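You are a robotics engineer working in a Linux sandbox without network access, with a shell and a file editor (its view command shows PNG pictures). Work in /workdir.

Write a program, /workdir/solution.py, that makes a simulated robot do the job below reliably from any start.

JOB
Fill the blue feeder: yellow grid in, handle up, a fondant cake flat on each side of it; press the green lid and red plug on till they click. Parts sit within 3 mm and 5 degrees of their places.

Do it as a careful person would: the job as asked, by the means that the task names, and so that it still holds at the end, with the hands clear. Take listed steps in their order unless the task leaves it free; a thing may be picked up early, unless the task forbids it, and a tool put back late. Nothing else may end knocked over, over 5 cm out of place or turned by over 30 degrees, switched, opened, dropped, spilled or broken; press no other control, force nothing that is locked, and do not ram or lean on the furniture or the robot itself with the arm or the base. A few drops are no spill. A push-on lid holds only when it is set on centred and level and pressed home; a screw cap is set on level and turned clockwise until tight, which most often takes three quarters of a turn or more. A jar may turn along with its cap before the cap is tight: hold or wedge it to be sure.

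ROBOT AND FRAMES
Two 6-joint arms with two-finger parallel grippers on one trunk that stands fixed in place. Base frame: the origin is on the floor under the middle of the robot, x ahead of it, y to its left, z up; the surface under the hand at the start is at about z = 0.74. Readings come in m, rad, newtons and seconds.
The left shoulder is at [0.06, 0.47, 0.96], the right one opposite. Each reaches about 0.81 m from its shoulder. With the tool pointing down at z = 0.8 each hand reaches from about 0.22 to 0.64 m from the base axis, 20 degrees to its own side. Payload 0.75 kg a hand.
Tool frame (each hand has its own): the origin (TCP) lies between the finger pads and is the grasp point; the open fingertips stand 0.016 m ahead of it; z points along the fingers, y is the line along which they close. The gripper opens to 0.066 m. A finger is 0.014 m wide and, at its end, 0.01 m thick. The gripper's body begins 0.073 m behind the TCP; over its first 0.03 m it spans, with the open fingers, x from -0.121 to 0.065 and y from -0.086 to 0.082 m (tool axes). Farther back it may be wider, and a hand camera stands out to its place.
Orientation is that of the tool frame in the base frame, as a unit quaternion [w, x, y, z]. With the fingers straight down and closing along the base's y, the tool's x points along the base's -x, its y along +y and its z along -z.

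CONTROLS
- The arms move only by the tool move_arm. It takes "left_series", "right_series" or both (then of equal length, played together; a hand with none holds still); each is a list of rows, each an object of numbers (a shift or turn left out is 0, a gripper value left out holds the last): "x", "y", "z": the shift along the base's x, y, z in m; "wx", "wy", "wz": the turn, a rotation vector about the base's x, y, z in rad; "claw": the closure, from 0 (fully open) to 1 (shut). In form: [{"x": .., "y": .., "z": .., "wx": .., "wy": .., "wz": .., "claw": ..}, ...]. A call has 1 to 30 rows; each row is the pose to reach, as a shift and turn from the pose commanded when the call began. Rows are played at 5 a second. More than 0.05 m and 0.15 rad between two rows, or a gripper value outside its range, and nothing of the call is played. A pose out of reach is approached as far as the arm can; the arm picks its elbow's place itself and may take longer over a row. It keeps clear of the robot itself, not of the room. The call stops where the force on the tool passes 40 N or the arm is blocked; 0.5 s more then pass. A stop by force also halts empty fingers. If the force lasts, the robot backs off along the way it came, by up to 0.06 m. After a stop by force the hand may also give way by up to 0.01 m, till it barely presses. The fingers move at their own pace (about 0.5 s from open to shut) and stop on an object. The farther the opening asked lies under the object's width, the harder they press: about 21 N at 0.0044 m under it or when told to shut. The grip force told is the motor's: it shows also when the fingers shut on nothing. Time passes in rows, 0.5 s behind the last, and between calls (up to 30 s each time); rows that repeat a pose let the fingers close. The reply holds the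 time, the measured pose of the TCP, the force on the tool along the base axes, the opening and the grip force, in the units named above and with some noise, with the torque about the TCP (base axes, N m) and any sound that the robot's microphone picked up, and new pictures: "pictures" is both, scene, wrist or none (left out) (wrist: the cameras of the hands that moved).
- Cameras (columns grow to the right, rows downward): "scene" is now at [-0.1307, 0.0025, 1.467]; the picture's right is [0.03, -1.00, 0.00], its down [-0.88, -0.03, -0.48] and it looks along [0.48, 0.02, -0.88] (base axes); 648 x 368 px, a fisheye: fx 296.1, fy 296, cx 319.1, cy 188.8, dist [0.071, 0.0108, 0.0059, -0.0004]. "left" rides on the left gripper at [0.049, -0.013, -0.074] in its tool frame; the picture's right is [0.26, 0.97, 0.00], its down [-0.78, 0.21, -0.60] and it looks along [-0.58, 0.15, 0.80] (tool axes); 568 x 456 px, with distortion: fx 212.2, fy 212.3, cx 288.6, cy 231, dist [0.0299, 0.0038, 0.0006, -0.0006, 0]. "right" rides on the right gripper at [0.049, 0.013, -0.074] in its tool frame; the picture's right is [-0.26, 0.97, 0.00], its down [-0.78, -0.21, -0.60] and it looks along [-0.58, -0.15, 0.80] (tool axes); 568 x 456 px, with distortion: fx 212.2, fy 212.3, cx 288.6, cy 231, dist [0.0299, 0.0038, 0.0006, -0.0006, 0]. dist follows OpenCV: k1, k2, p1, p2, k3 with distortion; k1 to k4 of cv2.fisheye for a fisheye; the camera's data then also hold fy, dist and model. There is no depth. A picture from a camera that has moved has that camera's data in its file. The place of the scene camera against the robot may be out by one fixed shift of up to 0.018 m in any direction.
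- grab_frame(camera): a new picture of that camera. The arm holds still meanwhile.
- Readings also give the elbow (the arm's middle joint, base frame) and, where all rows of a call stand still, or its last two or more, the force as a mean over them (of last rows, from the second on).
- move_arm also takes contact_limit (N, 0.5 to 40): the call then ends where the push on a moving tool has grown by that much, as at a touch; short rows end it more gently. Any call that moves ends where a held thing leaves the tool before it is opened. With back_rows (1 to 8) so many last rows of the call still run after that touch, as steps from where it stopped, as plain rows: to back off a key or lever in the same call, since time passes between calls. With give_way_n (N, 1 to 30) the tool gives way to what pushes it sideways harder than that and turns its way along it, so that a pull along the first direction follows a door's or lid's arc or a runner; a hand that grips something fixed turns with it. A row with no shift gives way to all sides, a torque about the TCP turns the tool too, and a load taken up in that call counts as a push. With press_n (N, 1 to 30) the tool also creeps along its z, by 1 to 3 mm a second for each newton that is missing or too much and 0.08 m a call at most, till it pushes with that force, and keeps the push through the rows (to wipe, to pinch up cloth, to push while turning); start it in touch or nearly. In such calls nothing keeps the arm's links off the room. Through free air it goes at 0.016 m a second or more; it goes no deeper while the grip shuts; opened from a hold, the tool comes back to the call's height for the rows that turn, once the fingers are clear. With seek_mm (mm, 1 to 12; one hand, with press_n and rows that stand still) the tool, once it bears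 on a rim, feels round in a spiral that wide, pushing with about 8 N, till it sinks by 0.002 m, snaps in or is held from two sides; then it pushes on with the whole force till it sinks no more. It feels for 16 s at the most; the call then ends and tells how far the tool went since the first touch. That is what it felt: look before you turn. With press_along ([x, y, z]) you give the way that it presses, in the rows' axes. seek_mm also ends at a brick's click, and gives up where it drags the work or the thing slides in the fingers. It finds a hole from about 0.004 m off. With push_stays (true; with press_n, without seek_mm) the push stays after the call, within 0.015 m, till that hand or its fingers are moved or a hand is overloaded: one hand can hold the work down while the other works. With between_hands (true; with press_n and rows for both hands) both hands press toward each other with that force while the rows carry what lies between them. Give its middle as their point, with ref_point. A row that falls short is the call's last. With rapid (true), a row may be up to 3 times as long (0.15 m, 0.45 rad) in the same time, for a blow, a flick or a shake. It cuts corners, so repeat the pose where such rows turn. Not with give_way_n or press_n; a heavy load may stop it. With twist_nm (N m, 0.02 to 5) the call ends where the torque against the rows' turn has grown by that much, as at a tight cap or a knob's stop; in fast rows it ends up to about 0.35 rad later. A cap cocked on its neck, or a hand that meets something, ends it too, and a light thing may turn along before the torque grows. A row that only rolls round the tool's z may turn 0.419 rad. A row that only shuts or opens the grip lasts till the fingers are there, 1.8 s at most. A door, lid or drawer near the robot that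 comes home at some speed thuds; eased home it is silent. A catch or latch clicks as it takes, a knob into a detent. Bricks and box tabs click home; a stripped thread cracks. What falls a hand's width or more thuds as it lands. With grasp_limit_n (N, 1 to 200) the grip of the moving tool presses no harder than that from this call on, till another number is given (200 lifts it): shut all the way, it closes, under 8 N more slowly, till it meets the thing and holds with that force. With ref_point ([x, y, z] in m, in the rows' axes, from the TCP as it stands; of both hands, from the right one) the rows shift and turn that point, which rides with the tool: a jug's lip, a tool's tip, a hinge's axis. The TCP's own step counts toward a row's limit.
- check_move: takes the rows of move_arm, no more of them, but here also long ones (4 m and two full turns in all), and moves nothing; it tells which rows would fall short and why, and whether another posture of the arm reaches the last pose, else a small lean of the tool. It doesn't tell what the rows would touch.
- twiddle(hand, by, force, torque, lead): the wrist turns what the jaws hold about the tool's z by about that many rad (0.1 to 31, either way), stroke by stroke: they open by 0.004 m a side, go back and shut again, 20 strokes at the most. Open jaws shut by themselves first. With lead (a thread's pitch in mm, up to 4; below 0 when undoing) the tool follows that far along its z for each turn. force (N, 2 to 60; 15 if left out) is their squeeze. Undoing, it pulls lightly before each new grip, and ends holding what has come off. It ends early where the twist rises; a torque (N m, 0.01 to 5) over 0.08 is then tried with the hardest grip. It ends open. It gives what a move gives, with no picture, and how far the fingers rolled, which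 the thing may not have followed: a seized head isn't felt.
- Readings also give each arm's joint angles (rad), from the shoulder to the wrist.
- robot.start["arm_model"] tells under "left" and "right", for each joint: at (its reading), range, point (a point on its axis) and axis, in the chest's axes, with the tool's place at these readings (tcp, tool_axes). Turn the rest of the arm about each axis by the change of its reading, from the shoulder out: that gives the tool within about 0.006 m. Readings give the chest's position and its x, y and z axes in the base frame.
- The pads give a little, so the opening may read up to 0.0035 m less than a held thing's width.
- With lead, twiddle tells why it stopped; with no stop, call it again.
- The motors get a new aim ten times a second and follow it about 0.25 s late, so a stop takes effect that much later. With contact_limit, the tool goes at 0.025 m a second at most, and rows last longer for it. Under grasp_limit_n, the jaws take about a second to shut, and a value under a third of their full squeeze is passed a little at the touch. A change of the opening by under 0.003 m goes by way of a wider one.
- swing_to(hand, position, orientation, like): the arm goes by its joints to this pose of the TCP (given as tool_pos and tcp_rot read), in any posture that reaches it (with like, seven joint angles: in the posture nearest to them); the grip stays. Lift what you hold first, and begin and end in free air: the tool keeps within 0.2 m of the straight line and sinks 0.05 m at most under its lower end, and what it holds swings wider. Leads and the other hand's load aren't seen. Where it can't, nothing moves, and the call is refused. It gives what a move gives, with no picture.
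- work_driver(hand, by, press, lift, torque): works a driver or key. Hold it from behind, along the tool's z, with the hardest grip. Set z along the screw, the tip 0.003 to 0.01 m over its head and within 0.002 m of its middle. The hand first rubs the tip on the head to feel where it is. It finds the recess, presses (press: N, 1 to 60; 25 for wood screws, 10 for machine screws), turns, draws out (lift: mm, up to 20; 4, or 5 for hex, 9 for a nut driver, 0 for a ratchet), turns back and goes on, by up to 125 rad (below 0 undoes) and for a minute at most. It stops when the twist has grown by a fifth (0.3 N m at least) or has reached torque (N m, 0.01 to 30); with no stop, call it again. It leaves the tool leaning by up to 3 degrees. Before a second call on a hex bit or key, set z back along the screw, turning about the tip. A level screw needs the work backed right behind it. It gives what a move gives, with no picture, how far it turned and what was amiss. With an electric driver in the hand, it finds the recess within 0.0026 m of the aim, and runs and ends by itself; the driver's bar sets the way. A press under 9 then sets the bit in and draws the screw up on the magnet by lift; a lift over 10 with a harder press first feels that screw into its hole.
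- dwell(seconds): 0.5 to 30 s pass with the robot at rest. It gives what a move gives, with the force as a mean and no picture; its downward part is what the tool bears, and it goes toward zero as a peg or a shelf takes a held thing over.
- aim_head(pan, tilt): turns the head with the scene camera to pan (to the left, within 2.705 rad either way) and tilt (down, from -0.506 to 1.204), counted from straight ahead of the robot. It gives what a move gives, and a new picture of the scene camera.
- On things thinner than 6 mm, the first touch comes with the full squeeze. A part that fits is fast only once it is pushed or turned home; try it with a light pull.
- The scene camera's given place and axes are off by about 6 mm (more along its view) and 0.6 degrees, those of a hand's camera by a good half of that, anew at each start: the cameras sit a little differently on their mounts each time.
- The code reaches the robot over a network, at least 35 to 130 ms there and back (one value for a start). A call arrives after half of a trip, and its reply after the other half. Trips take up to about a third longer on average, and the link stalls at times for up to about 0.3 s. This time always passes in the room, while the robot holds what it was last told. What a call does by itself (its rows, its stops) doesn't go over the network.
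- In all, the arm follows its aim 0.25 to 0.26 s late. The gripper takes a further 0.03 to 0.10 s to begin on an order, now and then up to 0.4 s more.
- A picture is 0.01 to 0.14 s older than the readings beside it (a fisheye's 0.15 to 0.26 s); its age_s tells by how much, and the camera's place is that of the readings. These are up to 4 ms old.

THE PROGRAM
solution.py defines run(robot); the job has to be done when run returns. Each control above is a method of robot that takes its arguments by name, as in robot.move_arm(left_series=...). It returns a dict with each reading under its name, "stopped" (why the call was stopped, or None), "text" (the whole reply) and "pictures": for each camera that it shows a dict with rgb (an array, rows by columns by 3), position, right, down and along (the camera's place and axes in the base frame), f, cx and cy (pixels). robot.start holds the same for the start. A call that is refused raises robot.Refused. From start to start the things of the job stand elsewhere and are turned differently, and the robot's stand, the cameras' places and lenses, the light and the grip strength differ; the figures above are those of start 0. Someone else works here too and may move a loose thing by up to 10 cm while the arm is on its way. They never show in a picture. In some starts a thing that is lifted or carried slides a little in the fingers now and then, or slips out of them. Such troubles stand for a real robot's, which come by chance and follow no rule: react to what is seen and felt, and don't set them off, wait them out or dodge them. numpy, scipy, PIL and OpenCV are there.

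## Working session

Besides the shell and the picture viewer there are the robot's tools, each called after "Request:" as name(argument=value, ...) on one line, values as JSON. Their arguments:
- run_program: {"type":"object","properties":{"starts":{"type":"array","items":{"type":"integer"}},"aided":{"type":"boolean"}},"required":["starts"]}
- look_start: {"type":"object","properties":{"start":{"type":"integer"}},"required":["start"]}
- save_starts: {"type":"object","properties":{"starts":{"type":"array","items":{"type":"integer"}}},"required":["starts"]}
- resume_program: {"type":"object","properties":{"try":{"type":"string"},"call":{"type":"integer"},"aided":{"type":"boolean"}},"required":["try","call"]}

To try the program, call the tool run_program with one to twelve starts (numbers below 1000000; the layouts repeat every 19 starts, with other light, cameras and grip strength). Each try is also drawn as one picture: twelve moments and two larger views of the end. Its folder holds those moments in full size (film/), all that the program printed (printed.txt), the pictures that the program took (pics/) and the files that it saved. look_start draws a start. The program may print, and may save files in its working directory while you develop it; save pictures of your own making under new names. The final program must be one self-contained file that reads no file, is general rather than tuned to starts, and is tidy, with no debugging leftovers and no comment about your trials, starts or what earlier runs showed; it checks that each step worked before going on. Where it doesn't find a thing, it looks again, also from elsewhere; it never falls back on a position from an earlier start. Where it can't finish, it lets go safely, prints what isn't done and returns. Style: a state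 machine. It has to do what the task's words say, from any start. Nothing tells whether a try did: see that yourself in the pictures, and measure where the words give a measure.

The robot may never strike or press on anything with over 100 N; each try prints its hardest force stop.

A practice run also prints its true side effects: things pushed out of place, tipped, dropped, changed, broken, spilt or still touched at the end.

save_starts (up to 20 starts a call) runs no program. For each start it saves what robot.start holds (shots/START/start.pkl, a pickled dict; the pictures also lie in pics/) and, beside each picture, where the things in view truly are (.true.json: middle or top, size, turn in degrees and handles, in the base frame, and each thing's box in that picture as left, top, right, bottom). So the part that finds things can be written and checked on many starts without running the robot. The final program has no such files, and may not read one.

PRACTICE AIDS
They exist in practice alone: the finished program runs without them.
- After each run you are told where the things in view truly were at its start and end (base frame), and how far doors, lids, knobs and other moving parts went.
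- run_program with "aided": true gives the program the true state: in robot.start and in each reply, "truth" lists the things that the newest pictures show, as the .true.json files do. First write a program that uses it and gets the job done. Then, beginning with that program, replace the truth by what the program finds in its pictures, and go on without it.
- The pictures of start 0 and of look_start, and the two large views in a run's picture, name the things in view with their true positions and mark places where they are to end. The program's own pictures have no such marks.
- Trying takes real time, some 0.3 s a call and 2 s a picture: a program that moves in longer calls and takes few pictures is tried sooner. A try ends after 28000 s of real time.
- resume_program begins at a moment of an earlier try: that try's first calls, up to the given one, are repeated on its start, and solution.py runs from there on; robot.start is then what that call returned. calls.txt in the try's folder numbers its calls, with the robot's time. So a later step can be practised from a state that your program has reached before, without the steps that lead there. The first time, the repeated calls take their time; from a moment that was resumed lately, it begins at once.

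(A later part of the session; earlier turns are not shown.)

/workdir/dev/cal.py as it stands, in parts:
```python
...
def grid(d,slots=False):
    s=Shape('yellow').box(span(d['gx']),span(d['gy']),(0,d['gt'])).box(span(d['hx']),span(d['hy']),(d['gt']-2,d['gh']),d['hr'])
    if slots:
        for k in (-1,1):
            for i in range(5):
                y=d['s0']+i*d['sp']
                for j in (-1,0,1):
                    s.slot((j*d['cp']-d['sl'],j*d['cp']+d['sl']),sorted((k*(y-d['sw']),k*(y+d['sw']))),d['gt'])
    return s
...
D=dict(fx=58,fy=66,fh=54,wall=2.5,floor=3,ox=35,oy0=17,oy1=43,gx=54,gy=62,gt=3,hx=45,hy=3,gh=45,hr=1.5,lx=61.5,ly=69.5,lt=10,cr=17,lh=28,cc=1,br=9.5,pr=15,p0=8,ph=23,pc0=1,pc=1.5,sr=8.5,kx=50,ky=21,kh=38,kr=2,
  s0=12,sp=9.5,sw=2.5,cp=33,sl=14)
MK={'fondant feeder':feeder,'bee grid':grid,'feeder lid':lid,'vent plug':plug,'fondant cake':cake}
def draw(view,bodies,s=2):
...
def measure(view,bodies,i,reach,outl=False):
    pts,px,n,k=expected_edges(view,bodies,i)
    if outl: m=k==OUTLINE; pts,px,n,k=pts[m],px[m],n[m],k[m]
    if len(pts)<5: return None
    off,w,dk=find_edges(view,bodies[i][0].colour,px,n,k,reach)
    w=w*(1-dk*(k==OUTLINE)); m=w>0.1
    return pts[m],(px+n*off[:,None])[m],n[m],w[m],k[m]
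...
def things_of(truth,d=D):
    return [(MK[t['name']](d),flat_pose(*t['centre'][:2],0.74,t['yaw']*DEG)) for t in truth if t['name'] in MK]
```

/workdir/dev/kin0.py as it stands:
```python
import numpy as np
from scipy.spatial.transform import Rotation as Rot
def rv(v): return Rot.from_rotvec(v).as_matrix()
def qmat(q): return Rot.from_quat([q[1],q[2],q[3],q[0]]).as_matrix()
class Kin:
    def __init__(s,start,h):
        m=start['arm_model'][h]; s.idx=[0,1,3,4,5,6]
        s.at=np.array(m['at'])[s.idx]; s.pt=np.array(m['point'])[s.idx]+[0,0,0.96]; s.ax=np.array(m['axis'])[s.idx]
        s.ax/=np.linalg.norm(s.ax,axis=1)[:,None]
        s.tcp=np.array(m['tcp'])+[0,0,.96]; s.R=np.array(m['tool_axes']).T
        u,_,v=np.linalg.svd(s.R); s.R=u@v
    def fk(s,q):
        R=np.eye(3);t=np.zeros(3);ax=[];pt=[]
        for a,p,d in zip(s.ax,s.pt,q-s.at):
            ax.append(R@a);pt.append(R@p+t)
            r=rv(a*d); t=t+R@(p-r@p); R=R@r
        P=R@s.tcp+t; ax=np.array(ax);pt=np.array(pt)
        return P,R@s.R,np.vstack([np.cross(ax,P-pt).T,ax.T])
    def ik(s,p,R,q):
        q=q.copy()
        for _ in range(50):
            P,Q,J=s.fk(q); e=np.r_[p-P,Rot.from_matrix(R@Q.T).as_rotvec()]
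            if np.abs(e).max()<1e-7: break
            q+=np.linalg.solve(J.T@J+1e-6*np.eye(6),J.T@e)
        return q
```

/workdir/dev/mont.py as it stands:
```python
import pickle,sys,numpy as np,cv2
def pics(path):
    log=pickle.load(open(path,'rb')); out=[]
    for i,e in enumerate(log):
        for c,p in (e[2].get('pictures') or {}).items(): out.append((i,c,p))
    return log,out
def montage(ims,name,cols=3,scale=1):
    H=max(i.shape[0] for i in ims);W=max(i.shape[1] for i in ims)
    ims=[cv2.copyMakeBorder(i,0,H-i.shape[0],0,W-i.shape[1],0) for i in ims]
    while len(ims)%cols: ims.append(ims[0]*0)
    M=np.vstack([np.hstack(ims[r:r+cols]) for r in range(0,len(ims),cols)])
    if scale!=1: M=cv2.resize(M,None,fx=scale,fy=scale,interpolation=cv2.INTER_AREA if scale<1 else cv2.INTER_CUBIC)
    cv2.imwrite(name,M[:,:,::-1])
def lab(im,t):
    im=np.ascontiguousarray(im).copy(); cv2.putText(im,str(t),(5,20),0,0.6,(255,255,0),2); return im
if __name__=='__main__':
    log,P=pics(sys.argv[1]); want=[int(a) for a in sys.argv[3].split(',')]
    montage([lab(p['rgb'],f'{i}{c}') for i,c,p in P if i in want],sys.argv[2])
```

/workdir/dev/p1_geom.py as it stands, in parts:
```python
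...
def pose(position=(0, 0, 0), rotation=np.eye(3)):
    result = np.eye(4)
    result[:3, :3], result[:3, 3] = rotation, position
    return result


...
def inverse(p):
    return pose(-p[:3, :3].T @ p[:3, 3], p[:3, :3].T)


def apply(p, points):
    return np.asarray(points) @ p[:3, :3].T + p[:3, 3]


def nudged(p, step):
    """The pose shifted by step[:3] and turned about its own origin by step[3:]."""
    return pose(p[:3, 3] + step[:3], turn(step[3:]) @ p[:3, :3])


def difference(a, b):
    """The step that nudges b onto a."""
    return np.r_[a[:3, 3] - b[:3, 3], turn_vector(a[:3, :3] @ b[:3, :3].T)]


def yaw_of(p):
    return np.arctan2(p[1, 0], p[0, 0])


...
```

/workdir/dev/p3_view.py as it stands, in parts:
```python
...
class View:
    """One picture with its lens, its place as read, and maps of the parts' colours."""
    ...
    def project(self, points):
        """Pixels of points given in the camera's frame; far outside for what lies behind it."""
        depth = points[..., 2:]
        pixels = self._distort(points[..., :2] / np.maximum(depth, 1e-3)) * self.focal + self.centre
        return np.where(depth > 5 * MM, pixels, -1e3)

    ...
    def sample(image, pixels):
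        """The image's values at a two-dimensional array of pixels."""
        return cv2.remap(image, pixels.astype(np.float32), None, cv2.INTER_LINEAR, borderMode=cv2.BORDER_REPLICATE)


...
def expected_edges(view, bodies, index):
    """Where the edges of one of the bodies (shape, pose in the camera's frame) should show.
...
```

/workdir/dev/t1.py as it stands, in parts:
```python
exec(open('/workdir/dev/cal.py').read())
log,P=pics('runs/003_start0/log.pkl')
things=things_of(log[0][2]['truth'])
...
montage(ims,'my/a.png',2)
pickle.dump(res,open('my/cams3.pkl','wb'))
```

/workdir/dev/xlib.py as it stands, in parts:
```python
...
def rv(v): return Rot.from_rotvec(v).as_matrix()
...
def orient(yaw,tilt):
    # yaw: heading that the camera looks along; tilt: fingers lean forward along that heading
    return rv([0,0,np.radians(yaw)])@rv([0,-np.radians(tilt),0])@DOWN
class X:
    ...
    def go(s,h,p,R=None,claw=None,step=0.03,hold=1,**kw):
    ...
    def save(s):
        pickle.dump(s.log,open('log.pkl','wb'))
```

View /workdir/my/a.png

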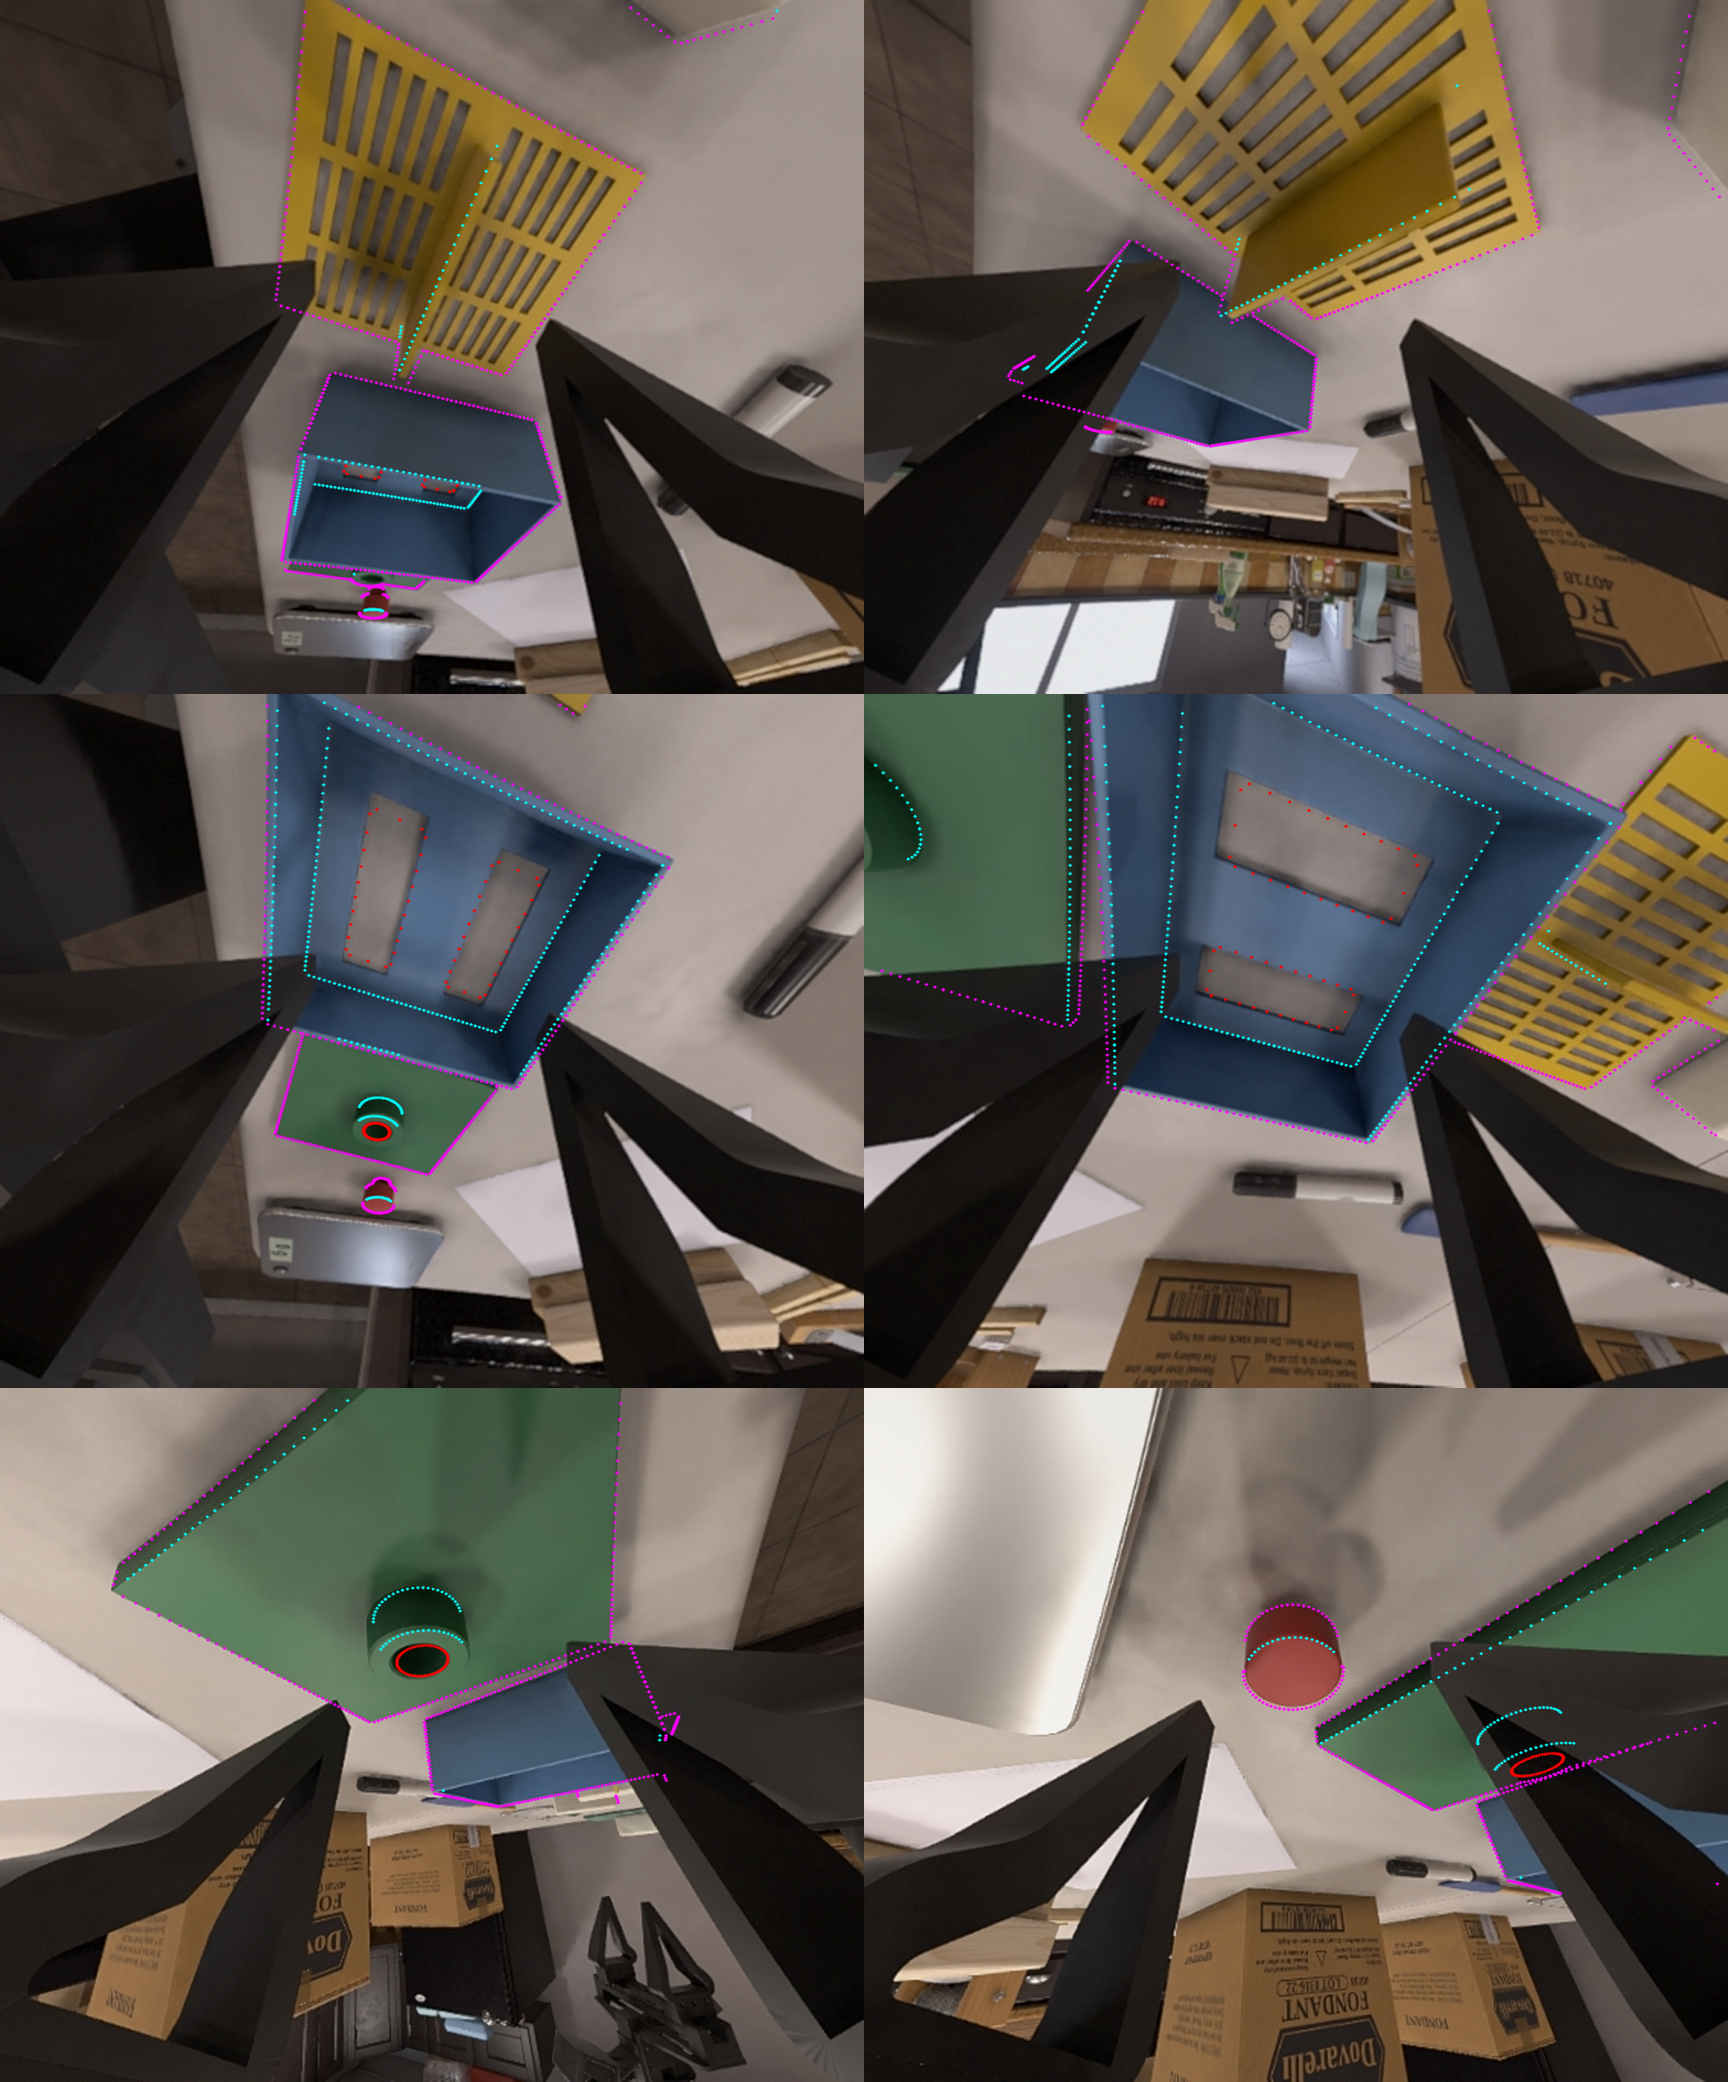

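```bash
cd /workdir; cat > dev/t2.py <<'EOF'
exec(open('/workdir/dev/cal.py').read())
from scipy.spatial import cKDTree
log,P=pics('runs/003_start0/log.pkl')
truth=[t for t in log[0][2]['truth'] if t['name'] in MK]
cams=pickle.load(open('my/cams3.pkl','rb'))
P=[x for x in P if x[1]!='scene' and x[0] not in (23,25,27,29,24)]
V=[View(p) for i,c,p in P]; C=[cams[i,c] for i,c,p in P]
O=[p for s,p in things_of(truth)]
D.update(ox=40,oy0=16,oy1=44,hx=42,hy=2,lt=9)
free=dict(zip(MK,[['fh','wall','floor','ox','oy0','oy1'],['gt','hx','hy','gh','s0','sp','sw','cp','sl'],['lt','cr','lh','br','lx','ly'],['pr','p0','ph','pc'],['kr','kh']]))
free['bee grid']+=['gx','gy']
names=[k for v in free.values() for k in v]
def rect(v,cam,obj,z,half=70,s=6):
    g=(np.arange(-half*s,half*s)+.5)/s*MM; X,Y=np.meshgrid(g,-g)
    px=v.project(apply(inverse(cam)@obj,np.stack([X,Y,X*0+z*MM],-1)))
    im=np.ascontiguousarray(v.sample(v.rgb,px).astype(np.uint8))
    for t in range(-60,61,10):
        cv2.line(im,((t+half)*s,0),((t+half)*s,2*half*s),(0,0,255),1); cv2.line(im,(0,(t+half)*s),(2*half*s,(t+half)*s),(0,0,255),1)
    return im
k={(i,c):j for j,(i,c,p) in enumerate(P)}
if len(sys.argv)==1:
    montage([rect(V[k[a]],C[k[a]],O[1],3) for a in ((2,'left'),(4,'left'))],'my/a.png',2); sys.exit()
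D.update(eval(sys.argv[1]))
MK['bee grid']=lambda d:grid(d,True)
for it,reach in enumerate((4,3,2,2,2)):
    n=6*len(V)+3*len(O)+len(names); H=np.zeros((n,n)); g=np.zeros(n); allr=[]
    S=[MK[t['name']](D) for t in truth]
    for j,(v,cam) in enumerate(zip(V,C)):
        bodies=[(s,inverse(cam)@o) for s,o in zip(S,O)]
        for b,t in enumerate(truth):
            if np.linalg.norm(bodies[b][1][:3,3])>0.27: continue
            m=measure(v,bodies,b,reach)
            if m is None or len(m[0])<10: continue
            X,U,N,W,K=m
            f=lambda c,o:((v.project(apply(inverse(c)@o,X))-U)*N).sum(1)
            r=f(cam,O[b]); J=np.zeros((len(r),n))
            for e in range(6): J[:,6*j+e]=(f(nudged(cam,np.eye(6)[e]*1e-5),O[b])-r)/1e-2
            for a,e in enumerate((0,1,5)): J[:,6*len(V)+3*b+a]=(f(cam,nudged(O[b],np.eye(6)[e]*1e-5))-r)/1e-2
            px0=v.project(apply(bodies[b][1],X))
            for nm in free[t['name']]:
                d=dict(D); d[nm]+=0.01; bb=list(bodies); bb[b]=(MK[t['name']](d),bodies[b][1])
                _,px,nn,_=expected_edges(v,bb,b)
                dist,idx=cKDTree(np.c_[px,nn*5]).query(np.c_[px0,N*5])
                J[:,n-len(names)+names.index(nm)]=np.where(dist<0.2,((px[idx]-px0)*N).sum(1)/0.01,0)
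            w=W/(1+(r/(reach/5))**2); H+=J.T@(J*w[:,None]); g+=J.T@(w*r); allr+=[(b,kk,rr) for kk,rr in zip(K,r)]
    s=-np.linalg.solve(H+np.eye(n)*0.3,g)
    C=[nudged(c,s[6*j:6*j+6]*1e-3) for j,c in enumerate(C)]
    O=[nudged(o,np.array([*s[6*len(V)+3*b:][:2],0,0,0,s[6*len(V)+3*b+2]])*1e-3) for b,o in enumerate(O)]
    for nm,x in zip(names,s[-len(names):]): D[nm]+=x
    A=np.array(allr); print(np.median(abs(A[:,2])),{nm:round(float(D[nm]),2) for nm in names})
for b,t in enumerate(truth): print(t['name'],[(int((m:=(A[:,0]==b)&(A[:,1]==kk)).sum()),round(float(np.median(A[m,2])),2),round(float(np.median(abs(A[m,2]))),2)) for kk in range(3) if ((A[:,0]==b)&(A[:,1]==kk)).any()],O[b][:2,3]*1e3,yaw_of(O[b])/DEG)
pickle.dump((D,{(i,c):C[j] for j,(i,c,p) in enumerate(P)},O),open('my/ba3.pkl','wb'))
EOF
python3 dev/t2.py
```

```text
(no output)
```

View /workdir/my/a.png

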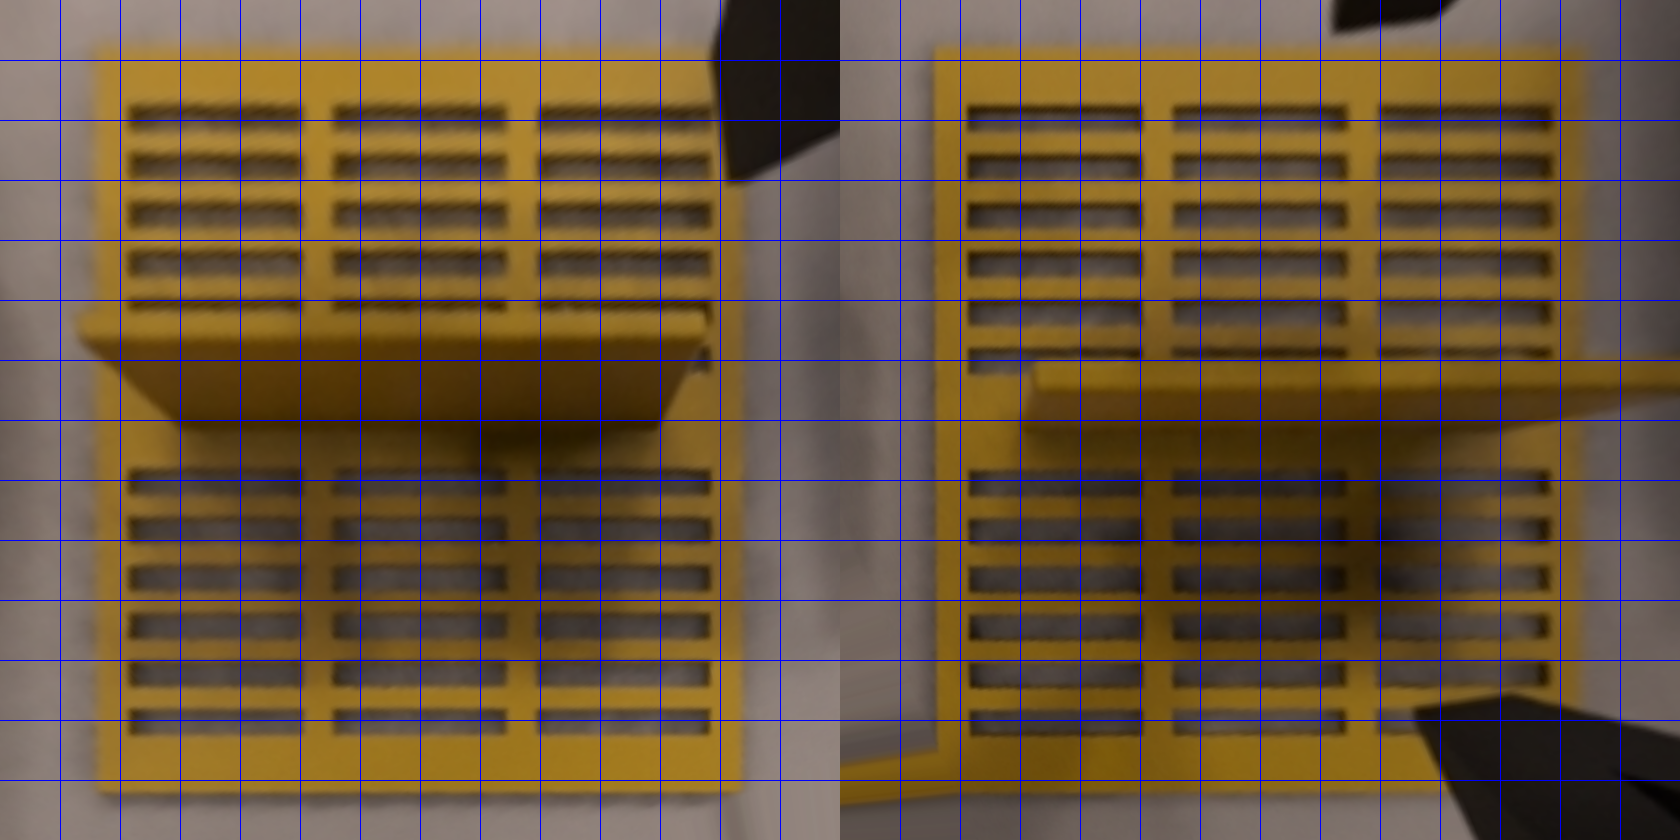

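```bash
cd /workdir; sed -i 's/for i in range(5):/for i in range(6):/' dev/cal.py; time python3 dev/t2.py "dict(s0=10.3,sp=8,sw=2.1,cp=34,sl=14.5,hx=40,hy=2)"
```

```text
0.41005523502827135 {'fh': 53.75, 'wall': 2.51, 'floor': 3.19, 'ox': 39.89, 'oy0': 17.41, 'oy1': 43.78, 'gt': 2.71, 'hx': 40.3, 'hy': 2.01, 'gh': 44.46, 's0': 10.3, 'sp': 8.03, 'sw': 2.22, 'cp': 34.0, 'sl': 14.5, 'gx': 54.11, 'gy': 62.19, 'lt': 10.15, 'cr': 17.77, 'lh': 27.78, 'br': 10.13, 'lx': 61.43, 'ly': 69.7, 'pr': 14.89, 'p0': 7.82, 'ph': 22.78, 'pc': 1.71, 'kr': 2.49, 'kh': 37.38}
0.22675718367100245 {'fh': 53.65, 'wall': 2.56, 'floor': 3.3, 'ox': 39.81, 'oy0': 17.44, 'oy1': 43.66, 'gt': 2.58, 'hx': 40.34, 'hy': 2.04, 'gh': 44.44, 's0': 10.3, 'sp': 8.03, 'sw': 2.23, 'cp': 34.0, 'sl': 14.5, 'gx': 54.12, 'gy': 62.21, 'lt': 10.42, 'cr': 18.06, 'lh': 27.68, 'br': 10.34, 'lx': 61.37, 'ly': 69.57, 'pr': 14.88, 'p0': 7.88, 'ph': 22.83, 'pc': 1.88, 'kr': 2.39, 'kh': 36.86}
0.1846714615821844 {'fh': 53.63, 'wall': 2.58, 'floor': 3.32, 'ox': 39.78, 'oy0': 17.44, 'oy1': 43.61, 'gt': 2.55, 'hx': 40.33, 'hy': 2.04, 'gh': 44.52, 's0': 10.29, 'sp': 8.04, 'sw': 2.24, 'cp': 34.0, 'sl': 14.5, 'gx': 54.14, 'gy': 62.22, 'lt': 10.53, 'cr': 18.23, 'lh': 27.55, 'br': 10.41, 'lx': 61.37, 'ly': 69.53, 'pr': 14.89, 'p0': 7.91, 'ph': 22.89, 'pc': 1.93, 'kr': 2.48, 'kh': 36.8}
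0.16439726948738856 {'fh': 53.61, 'wall': 2.59, 'floor': 3.31, 'ox': 39.76, 'oy0': 17.45, 'oy1': 43.58, 'gt': 2.53, 'hx': 40.34, 'hy': 2.04, 'gh': 44.56, 's0': 10.29, 'sp': 8.04, 'sw': 2.24, 'cp': 34.0, 'sl': 14.5, 'gx': 54.15, 'gy': 62.23, 'lt': 10.59, 'cr': 18.45, 'lh': 27.37, 'br': 10.46, 'lx': 61.39, 'ly': 69.51, 'pr': 14.89, 'p0': 7.95, 'ph': 22.93, 'pc': 1.95, 'kr': 2.51, 'kh': 36.76}
0.15153454244135725 {'fh': 53.57, 'wall': 2.59, 'floor': 3.27, 'ox': 39.75, 'oy0': 17.46, 'oy1': 43.55, 'gt': 2.5, 'hx': 40.34, 'hy': 2.04, 'gh': 44.58, 's0': 10.29, 'sp': 8.04, 'sw': 2.24, 'cp': 34.0, 'sl': 14.5, 'gx': 54.15, 'gy': 62.23, 'lt': 10.63, 'cr': 18.66, 'lh': 27.18, 'br': 10.48, 'lx': 61.43, 'ly': 69.51, 'pr': 14.89, 'p0': 7.98, 'ph': 22.96, 'pc': 1.95, 'kr': 2.48, 'kh': 36.68}
fondant feeder [(1631, 0.03, 0.19), (2009, 0.04, 0.19), (560, -0.16, 0.42)] [340.03  63.95] -93.88171363901652
bee grid [(1022, 0.01, 0.13), (250, 0.01, 0.21), (1984, -0.01, 0.09)] [319.21 212.45] -97.16942443048603
fondant cake [] [406. 470.] 162.0
fondant cake [(267, 0.1, 0.32), (41, -0.14, 0.16)] [329.63 320.79] 170.83640959946717
feeder lid [(1540, -0.01, 0.09), (953, -0.03, 0.3), (680, 0.01, 0.29)] [335.95 -87.54] -100.05569124883951
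vent plug [(375, -0.04, 0.12), (112, 0.17, 0.36)] [ 354.52 -201.77] 70.00000307366817
real	0m55.864s
user	1m19.924s
sys	0m1.022s
```

```bash
cd /workdir; cat > dev/t3.py <<'EOF'
exec(open('/workdir/dev/cal.py').read())
from kin0 import Kin,qmat
from scipy.optimize import least_squares
log,P=pics('runs/003_start0/log.pkl')
D,cams,O=pickle.load(open('my/ba3.pkl','rb'))
for h in('left','right'):
    K=Kin(log[0][2],h); data=[]
    for i,c,p in P:
        if c!=h or (i,c) not in cams or i in(0,18): continue
        rep=[e[2] for e in log[:i+1] if 'left_tool_pos' in e[2]][-1]
        tool=pose(rep[h+'_tool_pos'],qmat(rep[h+'_tcp_rot'])); q=np.array(rep[h+'_joint angles'])[K.idx]
        mount=inverse(tool)@View(p).read_pose
        _,_,J=K.fk(q); d=difference(cams[i,c]@inverse(mount),tool)
        data.append((i,q,J,tool[:3,:3],d))
        print(i,q,'dq',np.linalg.solve(J,d)/DEG,'mount',mount[:3,3]*1e3)
    W=np.r_[[1e3]*3,[1/DEG*3]*3]
    for name,f in dict(joint=lambda q,J,R:np.c_[J,np.r_[R,0*R]],
        joint_mount=lambda q,J,R:np.c_[J,np.kron(np.eye(2),R)],
        joint_mount_base=lambda q,J,R:np.c_[J,np.kron(np.eye(2),R),np.eye(6)],
        mount_base=lambda q,J,R:np.c_[np.kron(np.eye(2),R),np.eye(6)],
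        grav=lambda q,J,R:np.c_[J,np.kron(np.eye(2),R),J*J[2]*3]).items():
        A=np.vstack([f(q,J,R)*W[:,None] for i,q,J,R,d in data]); b=np.concatenate([d*W for *_,d in data])
        x=np.linalg.solve(A.T@A+np.eye(A.shape[1])*300,A.T@b); r=(A@x-b).reshape(-1,6)
        print(h,name,'rms',np.sqrt((r**2).mean(0))/[1,1,1,3,3,3],x*1e3)
EOF
python3 dev/t3.py
```

```text
2 [ 0.79  0.23  2.01 -0.01  0.9   0.79] dq [ 0.34  0.7   0.79 -1.09 -2.16  1.12] mount [ 48.67 -12.52 -72.7 ]
3 [ 0.79  0.31  2.03 -0.01  0.8   0.79] dq [ 0.1   0.74  0.84 -0.79 -2.51  0.6 ] mount [ 48.72 -12.3  -72.89]
4 [ 0.78  0.31  2.03  0.02  0.79 -0.81] dq [ 0.82  1.39 -0.26 -1.53 -1.77  1.98] mount [ 48.67 -12.93 -73.07]
5 [ 0.7   0.2   2.35  0.7   0.25 -1.01] dq [ 0.75  1.74 -0.84 -0.64 -1.74  0.86] mount [ 49.37 -12.72 -73.35]
6 [ 0.94  0.37  1.84  0.12  0.5  -0.2 ] dq [ 0.47  1.68 -1.18 -1.35 -1.11  1.27] mount [ 49.44 -12.47 -73.07]
7 [ 0.96  0.58  1.4   0.01  1.17 -0.61] dq [ 0.58  1.38 -0.64 -1.11 -1.26  1.24] mount [ 48.7  -12.81 -72.75]
8 [ 0.96  0.64  1.41  0.01  1.09 -0.61] dq [ 0.55  1.47 -0.86 -1.16 -1.12  1.25] mount [ 48.9  -13.1  -72.67]
9 [ 0.97  0.64  1.42 -0.01  1.08  0.97] dq [ 0.08  0.83  0.38 -0.61 -1.7   0.48] mount [ 48.67 -12.42 -72.69]
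10 [ 0.97  0.62  1.39 -0.01  1.17  0.97] dq [ 0.1   0.66  0.61 -0.65 -1.8   0.53] mount [ 48.92 -12.18 -72.61]
11 [0.84 0.77 1.08 0.18 1.47 0.81] dq [ 0.36  0.06  1.63 -0.75 -2.28  0.45] mount [ 48.16 -12.4  -72.61]
12 [ 0.51  0.08  1.98  0.01  1.1  -0.28] dq [ 0.12  0.77  0.3  -0.87 -1.59  0.8 ] mount [ 49.16 -12.7  -72.67]
22 [ 0.96  0.75  0.97  0.01  1.44 -0.61] dq [ 0.67  1.21 -0.62 -1.29 -1.15  1.15] mount [ 49.07 -13.16 -72.68]
26 [ 0.94  0.68  1.13 -0.01  1.36  0.94] dq [ 0.17  0.47  0.91 -0.66 -1.83  0.51] mount [ 48.58 -12.34 -73.19]
28 [ 0.94  0.68  1.13 -0.01  1.36  0.94] dq [ 0.13  0.35  1.05 -0.65 -1.96  0.49] mount [ 48.65 -12.47 -72.66]
left joint rms [0.59 0.56 0.58 0.19 0.23 0.11] [ 10.     2.96   1.17 -15.57 -14.71  19.05  -1.75   2.4    6.63]
left joint_mount rms [0.54 0.51 0.7  0.11 0.16 0.11] [ 10.04   0.08   3.47 -15.56 -17.46   8.86  -1.69   2.42   7.34  -1.63   4.9  -10.26]
left joint_mount_base rms [0.35 0.53 0.48 0.08 0.13 0.09] [  0.75   8.4   -5.14 -11.67 -15.72   6.3   -1.74   2.46   7.7   -0.04   5.5   -6.12  -4.02  -0.99   1.88   1.99  -5.08  -4.12]
left mount_base rms [0.42 1.02 0.79 0.17 0.12 0.1 ] [ -1.99   2.53   6.58   0.22   5.96  -9.81  -0.42  -2.74  -1.67  -0.32 -21.23  -7.03]
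left grav rms [0.44 0.45 0.55 0.11 0.15 0.11] [  9.86 -13.54  13.75 -15.74 -16.58   8.65  -1.62   2.31   8.19  -1.55   5.93 -10.47   0.    -8.28  12.61  -5.58  -2.61  -0.  ]
13 [0.95 0.53 1.54 0.01 1.07 0.94] dq [ 0.76  0.91 -0.05 -3.88 -0.32 -1.48] mount [ 47.43  12.74 -73.62]
14 [0.95 0.59 1.56 0.01 0.97 0.94] dq [ 0.79  0.77  0.18 -4.04 -0.62 -1.31] mount [ 47.29  12.96 -73.18]
15 [ 0.94  0.61  1.56  0.03  0.99 -0.13] dq [ 0.77  1.53 -1.25 -3.83  0.06 -1.29] mount [ 47.89  11.88 -73.63]
16 [ 0.89  0.36  2.15  1.25  0.12 -1.38] dq [ 0.73  1.47 -1.33 -5.4  -0.13 -0.12] mount [ 48.23  12.21 -73.02]
17 [0.74 0.34 1.9  0.01 0.89 0.72] dq [-0.02  1.34 -0.44 -2.68 -0.22 -3.27] mount [ 47.56  13.11 -73.41]
19 [ 0.72  0.35  2.18  0.16  0.28 -0.21] dq [ 0.7   1.56 -1.03 -3.62 -0.34 -1.87] mount [ 47.87  11.79 -73.57]
20 [ 0.72  0.33  2.29  0.8   0.08 -0.87] dq [ 0.8   1.48 -1.01 -3.57 -0.53 -1.66] mount [ 48.14  11.83 -73.05]
21 [ 0.7   0.2   1.92  0.61  0.7  -1.1 ] dq [ 1.52  1.7  -1.31 -4.08 -0.64 -0.57] mount [ 48.78  11.62 -73.34]
right joint rms [0.49 0.48 0.51 0.21 0.37 0.17] [ 20.38  10.2   -2.9  -64.2   -3.88 -21.78  -3.05  -3.67   3.72]
right joint_mount rms [0.51 0.45 0.45 0.17 0.3  0.17] [ 19.67   7.45  -2.06 -62.59  -3.45 -11.02  -2.81  -3.58   4.66   4.34   2.6  -12.5 ]
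right joint_mount_base rms [0.44 0.39 0.24 0.15 0.28 0.18] [ 29.56   2.1   11.5  -60.01  -0.23 -14.94  -2.81  -3.9    3.63   3.01   2.54 -16.04   6.97   1.04   0.3    6.28  -8.32 -16.27]
right mount_base rms [2.19 2.03 1.93 0.25 0.52 0.56] [ -6.03  -1.4    2.02  -0.31   5.72  -2.14  -2.34  -1.46  -6.65 -36.24 -41.3   78.5 ]
right grav rms [0.52 0.43 0.27 0.19 0.29 0.17] [ 19.96  18.86  -6.09 -62.77  -3.27 -10.89  -2.87  -3.69   4.37   4.25   2.37 -12.61   0.     7.94  -4.62  10.77   6.42   0.04]
```

```bash
cd /workdir; cat dev/xlib.py > solution.py; cat >> solution.py <<'EOF'
def run(robot):
    x=X(robot)
    try:
        W=dict(pictures='wrist')
        x.go('right',[0.36,-0.22,0.93],orient(30,0))
        x.go('left',[0.40,0.33,0.90],orient(0,0))
        for h in('left','right'):
            for c in (0,0.25,0.5,0.75,1):
                x.go(h,x.cmd[h][0],claw=c,hold=3,**W)
            x.go(h,x.cmd[h][0],claw=0,hold=3)
        rng=np.random.default_rng(0)
        for p0,R0 in ((np.array([0.47,0.06,0.86]),orient(-90,30)),(np.array([0.33,0.07,0.86]),orient(-90,5))):
            x.go('left',p0+[0,0,0.04],R0); x.go('left',p0,R0)
            for k in range(3): x.go('left',p0,R0,hold=3)
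            for ax in range(3):
                for d in (2,4,6,9,12,9,6,3,0,-3,-6,-9,-12,-9,-6,-3,0,3,0):
                    x.go('left',p0+np.eye(3)[ax]*d*0.001*(2 if ax==2 else 1),R0)
            for k in range(30):
                x.go('left',p0+rng.normal(size=3)*[0.005,0.005,0.01],rv(rng.normal(size=3)*0.015)@R0,hold=int(rng.integers(0,3)))
        x.go('left',[0.40,0.33,0.90],orient(0,0))
        p0,R0=np.array([0.47,0.03,0.86]),orient(50,30)
        x.go('right',p0+[0,0,0.04],R0); x.go('right',p0,R0)
        for k in range(40):
            x.go('right',p0+rng.normal(size=3)*[0.005,0.005,0.01],rv(rng.normal(size=3)*0.015)@R0,hold=int(rng.integers(0,3)))
    finally:
        x.save()
EOF
```

```text
(no output)
```

Request:
run_program(starts=[0,11], aided=true)

```text
start 0: the program ran to its end; ended at 268 s after 241 calls; force stops 0; side effects: none; picture: runs/004_start0/film.png
truly, at the start (base frame, m): fondant feeder middle [0.34, 0.064, 0.767], turned -94.0 degrees; bee grid middle [0.319, 0.212, 0.762], turned -97.0 degrees; fondant cake middle [0.406, 0.47, 0.759], turned 162.0 degrees; fondant cake middle [0.329, 0.319, 0.759], turned 171.0 degrees; feeder lid middle [0.335, -0.087, 0.754], turned -100.0 degrees; vent plug middle [0.354, -0.201, 0.751], turned 70.0 degrees; marker pen middle [0.53, 0.13, 0.749], turned -82.0 degrees; silicone spatula middle [0.56, 0.36, 0.746], turned -86.0 degrees; top wax paper sheet middle [0.614, -0.193, 0.741]; middle wax paper sheet middle [0.613, -0.195, 0.741]; bottom wax paper sheet middle [0.612, -0.197, 0.74]; kitchen scale middle [0.34, -0.335, 0.749], turned -90.0 degrees; wire bow middle [0.548, 0.7, 0.75], turned -90.0 degrees; opened carton front flap middle [0.788, 0.117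, 0.985], turned to -0.0 degrees (shut 0.0, open 150.0)
truly, at the end (base frame, m): fondant feeder middle [0.34, 0.064, 0.767], turned -94.0 degrees; bee grid middle [0.319, 0.212, 0.762], turned -97.0 degrees; fondant cake middle [0.406, 0.47, 0.759], turned 162.0 degrees; fondant cake middle [0.329, 0.319, 0.759], turned 171.0 degrees; feeder lid middle [0.335, -0.087, 0.754], turned -100.0 degrees; vent plug middle [0.354, -0.201, 0.751], turned 70.0 degrees; marker pen middle [0.53, 0.13, 0.749], turned -82.0 degrees; silicone spatula middle [0.56, 0.36, 0.746], turned -86.0 degrees; top wax paper sheet middle [0.614, -0.193, 0.741]; opened carton front flap middle [0.788, 0.117, 0.985], turned to -0.0 degrees (shut 0.0, open 150.0); kitchen scale middle [0.34, -0.335, 0.749], turned -90.0 degrees; wire bow middle [0.548, 0.7, 0.75], turned -90.0 degrees; opened carton left flap middle [0.818, 0.181, 0.989], turned to -0.0 degrees (shut 0.0, open 150.0); yellow-ended wooden block middle [0.719, -0.322, 0.797], turned -135.0 degrees; opened fondant carton middle [0.888, 0.122, 0.863], turned -87.0 degrees; plain wooden block middle [0.722, -0.337, 0.759], turned -137.0 degrees
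truly, parts that move: opened carton front flap turns from 0 (shut) to 150 (open) degrees: -0 at the start, -0 to -0 on the way, -0 at the end; opened carton left flap turns from 0 (shut) to 150 (open) degrees: -0 at the start, -0 to -0 on the way, -0 at the end; opened carton right flap turns from 0 (shut) to 150 (open) degrees: -0 at the start, -0 to -0 on the way, -0 at the end
10.7, -3.1] w 0.0659 None
220 right cmd [0.4722 0.0336 0.8529] err [-1.9 -2.   2.2] [0.57 1.28 0.55] F [-9.1, -10.9, 0.4] w 0.0659 None
221 right cmd [0.4765 0.0252 0.8793] err [ -0.8  -2.6 -14. ] [-0.84  2.1   0.78] F [10.7, 13.4, -3.1] w 0.0659 None
222 right cmd [0.4717 0.0262 0.8526] err [ 0.3 -2.9  3.3] [0.43 0.97 0.54] F [-5.2, -7.1, 2.8] w 0.0659 None
223 right cmd [0.4714 0.0295 0.8745] err [ -1.3  -3.6 -10.9] [-0.51  1.71  0.4 ] F [-2.1, -3.4, -2.8] w 0.0659 None
224 right cmd [0.4791 0.0341 0.858 ] err [-0.7 -3.4  1.1] [0.59 0.88 0.62] F [-9.5, -11.5, 0.0] w 0.0659 None
225 right cmd [0.4686 0.0314 0.8728] err [ -1.1  -3.6 -15.1] [-0.87  1.62  0.75] F [10.9, 12.9, -2.5] w 0.0659 None
226 right cmd [0.4699 0.0306 0.8686] err [ -4.   -2.6 -11.9] [-0.63  1.96  0.64] F [9.8, 13.4, -2.3] w 0.0659 None
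227 right cmd [0.4721 0.0238 0.8618] err [ -4.9  -2.5 -15.2] [-0.67  2.17  0.5 ] F [10.5, 13.6, -3.2] w 0.0659 None
228 right cmd [0.4682 0.0257 0.8562] err [-4.4 -3.5 -7. ] [-0.18  1.63  1.01] F [-3.9, -4.3, -1.8] w 0.0659 None
229 right cmd [0.4769 0.0327 0.8707] err [-3.4 -2.6  1.6] [0.42 1.11 1.16] F [-9.2, -11.3, -0.1] w 0.0659 None
230 right cmd [0.4754 0.025  0.8522] err [-3.2 -2.6 -9.6] [-0.5   1.63  0.78] F [7.6, 9.0, -2.6] w 0.0659 None
231 right cmd [0.4666 0.0367 0.8475] err [-2.3 -2.9  0.1] [0.32 1.1  0.68] F [-8.1, -10.0, 1.0] w 0.0659 None
232 right cmd [0.466  0.0257 0.8643] err [ -2.2  -2.2 -14.9] [-0.58  1.86  1.07] F [9.9, 11.5, -3.7] w 0.0659 None
233 right cmd [0.4702 0.0237 0.8665] err [ -3.6  -2.6 -15.9] [-0.85  2.21  0.68] F [10.1, 12.9, -3.5] w 0.0659 None
234 right cmd [0.4622 0.0303 0.8484] err [-1.3 -4.5  2.5] [0.12 1.2  0.45] F [-3.5, -4.2, 1.9] w 0.0659 None
235 right cmd [0.4738 0.0311 0.8678] err [-3.9 -2.2  0.6] [0.45 1.17 0.82] F [-8.4, -10.9, -0.2] w 0.0659 None
236 right cmd [0.4699 0.029  0.8533] err [-1.6 -3.7 -2.5] [0.15 1.43 0.42] F [6.1, 6.1, 1.4] w 0.0659 None
237 right cmd [0.4724 0.0378 0.8781] err [-4.1 -2.5  0.1] [0.07 1.   0.78] F [-9.4, -10.8, -0.1] w 0.0659 None
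238 right cmd [0.4665 0.0215 0.8603] err [ -5.   -3.3 -14.6] [-0.52  1.87  0.67] F [10.9, 12.1, -2.9] w 0.0659 None
239 right cmd [0.4702 0.0362 0.8636] err [-3.8 -4.   2.4] [0.16 0.9  0.45] F [-8.8, -10.8, 0.8] w 0.0659 None
240 right cmd [0.4708 0.0361 0.8594] err [-1.1 -4.5  2.1] [0.41 1.23 0.39] F [-9.1, -10.2, 0.7] w 0.0659 None
241 right cmd [0.467  0.0185 0.8611] err [ -2.5  -3.9 -14. ] [-0.6   1.87  0.74] F [10.0, 12.4, -3.5] w 0.0659 None

start 11: the program ran to its end; ended at 256 s after 241 calls; force stops 0; side effects: none; picture: runs/004_start11/film.png
truly, at the start (base frame, m): fondant feeder middle [0.432, 0.058, 0.767], turned -87.0 degrees; bee grid middle [0.386, 0.209, 0.762], turned -96.0 degrees; fondant cake middle [0.348, 0.403, 0.759], turned 88.0 degrees; fondant cake middle [0.489, 0.327, 0.759], turned 175.0 degrees; feeder lid middle [0.387, -0.086, 0.754], turned -88.0 degrees; vent plug middle [0.444, -0.192, 0.751], turned -10.0 degrees; kitchen scale middle [0.39, -0.335, 0.749], turned -90.0 degrees; silicone spatula middle [0.61, 0.36, 0.746], turned -86.0 degrees; kitchen scale tare button middle [0.314, -0.39, 0.759], slid to -0.0 (shut 0.0, open 0.002); marker pen middle [0.58, 0.13, 0.749], turned -82.0 degrees; top wax paper sheet middle [0.664, -0.193, 0.741]; middle wax paper sheet middle [0.663, -0.195, 0.741]; bottom wax paper sheet middle [0.662, -0.197, 0.74]
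truly, at the end (base frame, m): fondant feeder middle [0.432, 0.058, 0.767], turned -87.0 degrees; bee grid middle [0.386, 0.209, 0.762], turned -96.0 degrees; fondant cake middle [0.348, 0.403, 0.759], turned 88.0 degrees; fondant cake middle [0.489, 0.327, 0.759], turned 175.0 degrees; feeder lid middle [0.387, -0.086, 0.754], turned -88.0 degrees; vent plug middle [0.444, -0.192, 0.751], turned -10.0 degrees; marker pen middle [0.58, 0.13, 0.749], turned -82.0 degrees; silicone spatula middle [0.61, 0.36, 0.746], turned -86.0 degrees; top wax paper sheet middle [0.664, -0.193, 0.741]; bottom wax paper sheet middle [0.662, -0.197, 0.74]; kitchen scale middle [0.39, -0.335, 0.749], turned -90.0 degrees; opened carton front flap middle [0.838, 0.117, 0.985], turned to -0.0 degrees (shut 0.0, open 150.0); wire bow middle [0.598, 0.7, 0.75], turned -90.0 degrees
truly, parts that move: kitchen scale tare button slides from 0 (shut) to 2 (open) mm: -0 at the start, -0 to -0 on the way, -0 at the end; opened carton front flap turns from 0 (shut) to 150 (open) degrees: -0 at the start, -0 to -0 on the way, -0 at the end; opened carton left flap turns from 0 (shut) to 150 (open) degrees: -0 at the start, -0 to -0 on the way, -0 at the end
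 1.38  0.66] F [10.4, 11.6, -3.0] w 0.066 None
220 right cmd [0.4722 0.0336 0.8529] err [-3.6 -5.2 -1.2] [0.38 1.03 0.73] F [-8.7, -11.2, 0.9] w 0.066 None
221 right cmd [0.4765 0.0252 0.8793] err [ -1.8  -4.8 -16.3] [-1.09  2.17  0.21] F [9.4, 12.9, -2.3] w 0.066 None
222 right cmd [0.4717 0.0262 0.8526] err [ 1.8 -6.8  2.7] [0.36 0.53 0.6 ] F [-2.4, -2.9, 3.9] w 0.066 None
223 right cmd [0.4714 0.0295 0.8745] err [ -2.2  -7.4 -15.2] [-0.93  1.76  0.45] F [4.1, 4.9, -2.2] w 0.066 None
224 right cmd [0.4791 0.0341 0.858 ] err [-0.8 -6.  -0.2] [0.19 0.95 0.56] F [-10.2, -12.0, 0.1] w 0.066 None
225 right cmd [0.4686 0.0314 0.8728] err [ -1.9  -5.8 -17.1] [-1.25  1.57  0.78] F [11.4, 14.3, -3.5] w 0.066 None
226 right cmd [0.4699 0.0306 0.8686] err [ -3.9  -3.5 -12.2] [-0.8   1.52  0.52] F [8.8, 11.5, -1.7] w 0.066 None
227 right cmd [0.4721 0.0238 0.8618] err [ -4.1  -3.3 -16.1] [-1.02  2.13  0.43] F [11.6, 14.4, -2.8] w 0.066 None
228 right cmd [0.4682 0.0257 0.8562] err [ -6.2  -5.  -11.5] [-0.9   1.61  0.79] F [-1.2, -1.6, -3.3] w 0.066 None
229 right cmd [0.4769 0.0327 0.8707] err [-4.9 -4.1  1.3] [0.04 1.15 0.52] F [-8.7, -11.4, 0.3] w 0.066 None
230 right cmd [0.4754 0.025  0.8522] err [-4.6 -2.3 -5.9] [-0.71  1.44  0.44] F [7.2, 8.4, -0.1] w 0.066 None
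231 right cmd [0.4666 0.0367 0.8475] err [-5.1 -4.1 -0.1] [0.25 1.19 0.79] F [-9.3, -12.0, 1.0] w 0.066 None
232 right cmd [0.466  0.0257 0.8643] err [ -5.2  -3.8 -16.2] [-0.75  1.57  0.72] F [9.5, 12.8, -4.1] w 0.066 None
233 right cmd [0.4702 0.0237 0.8665] err [ -5.3  -4.9 -16.8] [-1.25  2.02  0.57] F [11.9, 13.2, -2.8] w 0.066 None
234 right cmd [0.4622 0.0303 0.8484] err [-1.3 -5.8  0.1] [0.02 1.03 0.19] F [-8.7, -10.5, 1.1] w 0.066 None
235 right cmd [0.4738 0.0311 0.8678] err [-3.8 -4.3 -1.1] [0.37 1.14 0.7 ] F [-10.0, -12.1, 0.4] w 0.066 None
236 right cmd [0.4699 0.029  0.8533] err [-0.  -3.1  0.4] [0.2  0.75 0.87] F [2.2, 2.5, 2.7] w 0.066 None
237 right cmd [0.4724 0.0378 0.8781] err [-3.5 -2.4 -1.3] [0.03 1.14 0.65] F [-10.0, -11.7, -1.0] w 0.066 None
238 right cmd [0.4665 0.0215 0.8603] err [ -3.7  -2.6 -17.1] [-0.9   1.96  0.46] F [12.4, 13.5, -2.9] w 0.066 None
239 right cmd [0.4702 0.0362 0.8636] err [-2.8 -4.6 -1.4] [0.09 0.99 0.57] F [-9.5, -10.9, 0.2] w 0.066 None
240 right cmd [0.4708 0.0361 0.8594] err [-1.8 -5.4 -0.9] [0.04 1.03 0.66] F [-7.1, -9.8, 0.9] w 0.066 None
241 right cmd [0.467  0.0185 0.8611] err [ -3.8  -3.2 -15.8] [-1.12  1.81  0.32] F [11.5, 12.7, -3.6] w 0.066 None
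```

```bash
cd /workdir; ls runs
```

```text
002_start1
003_start0
004_start0
004_start11
```

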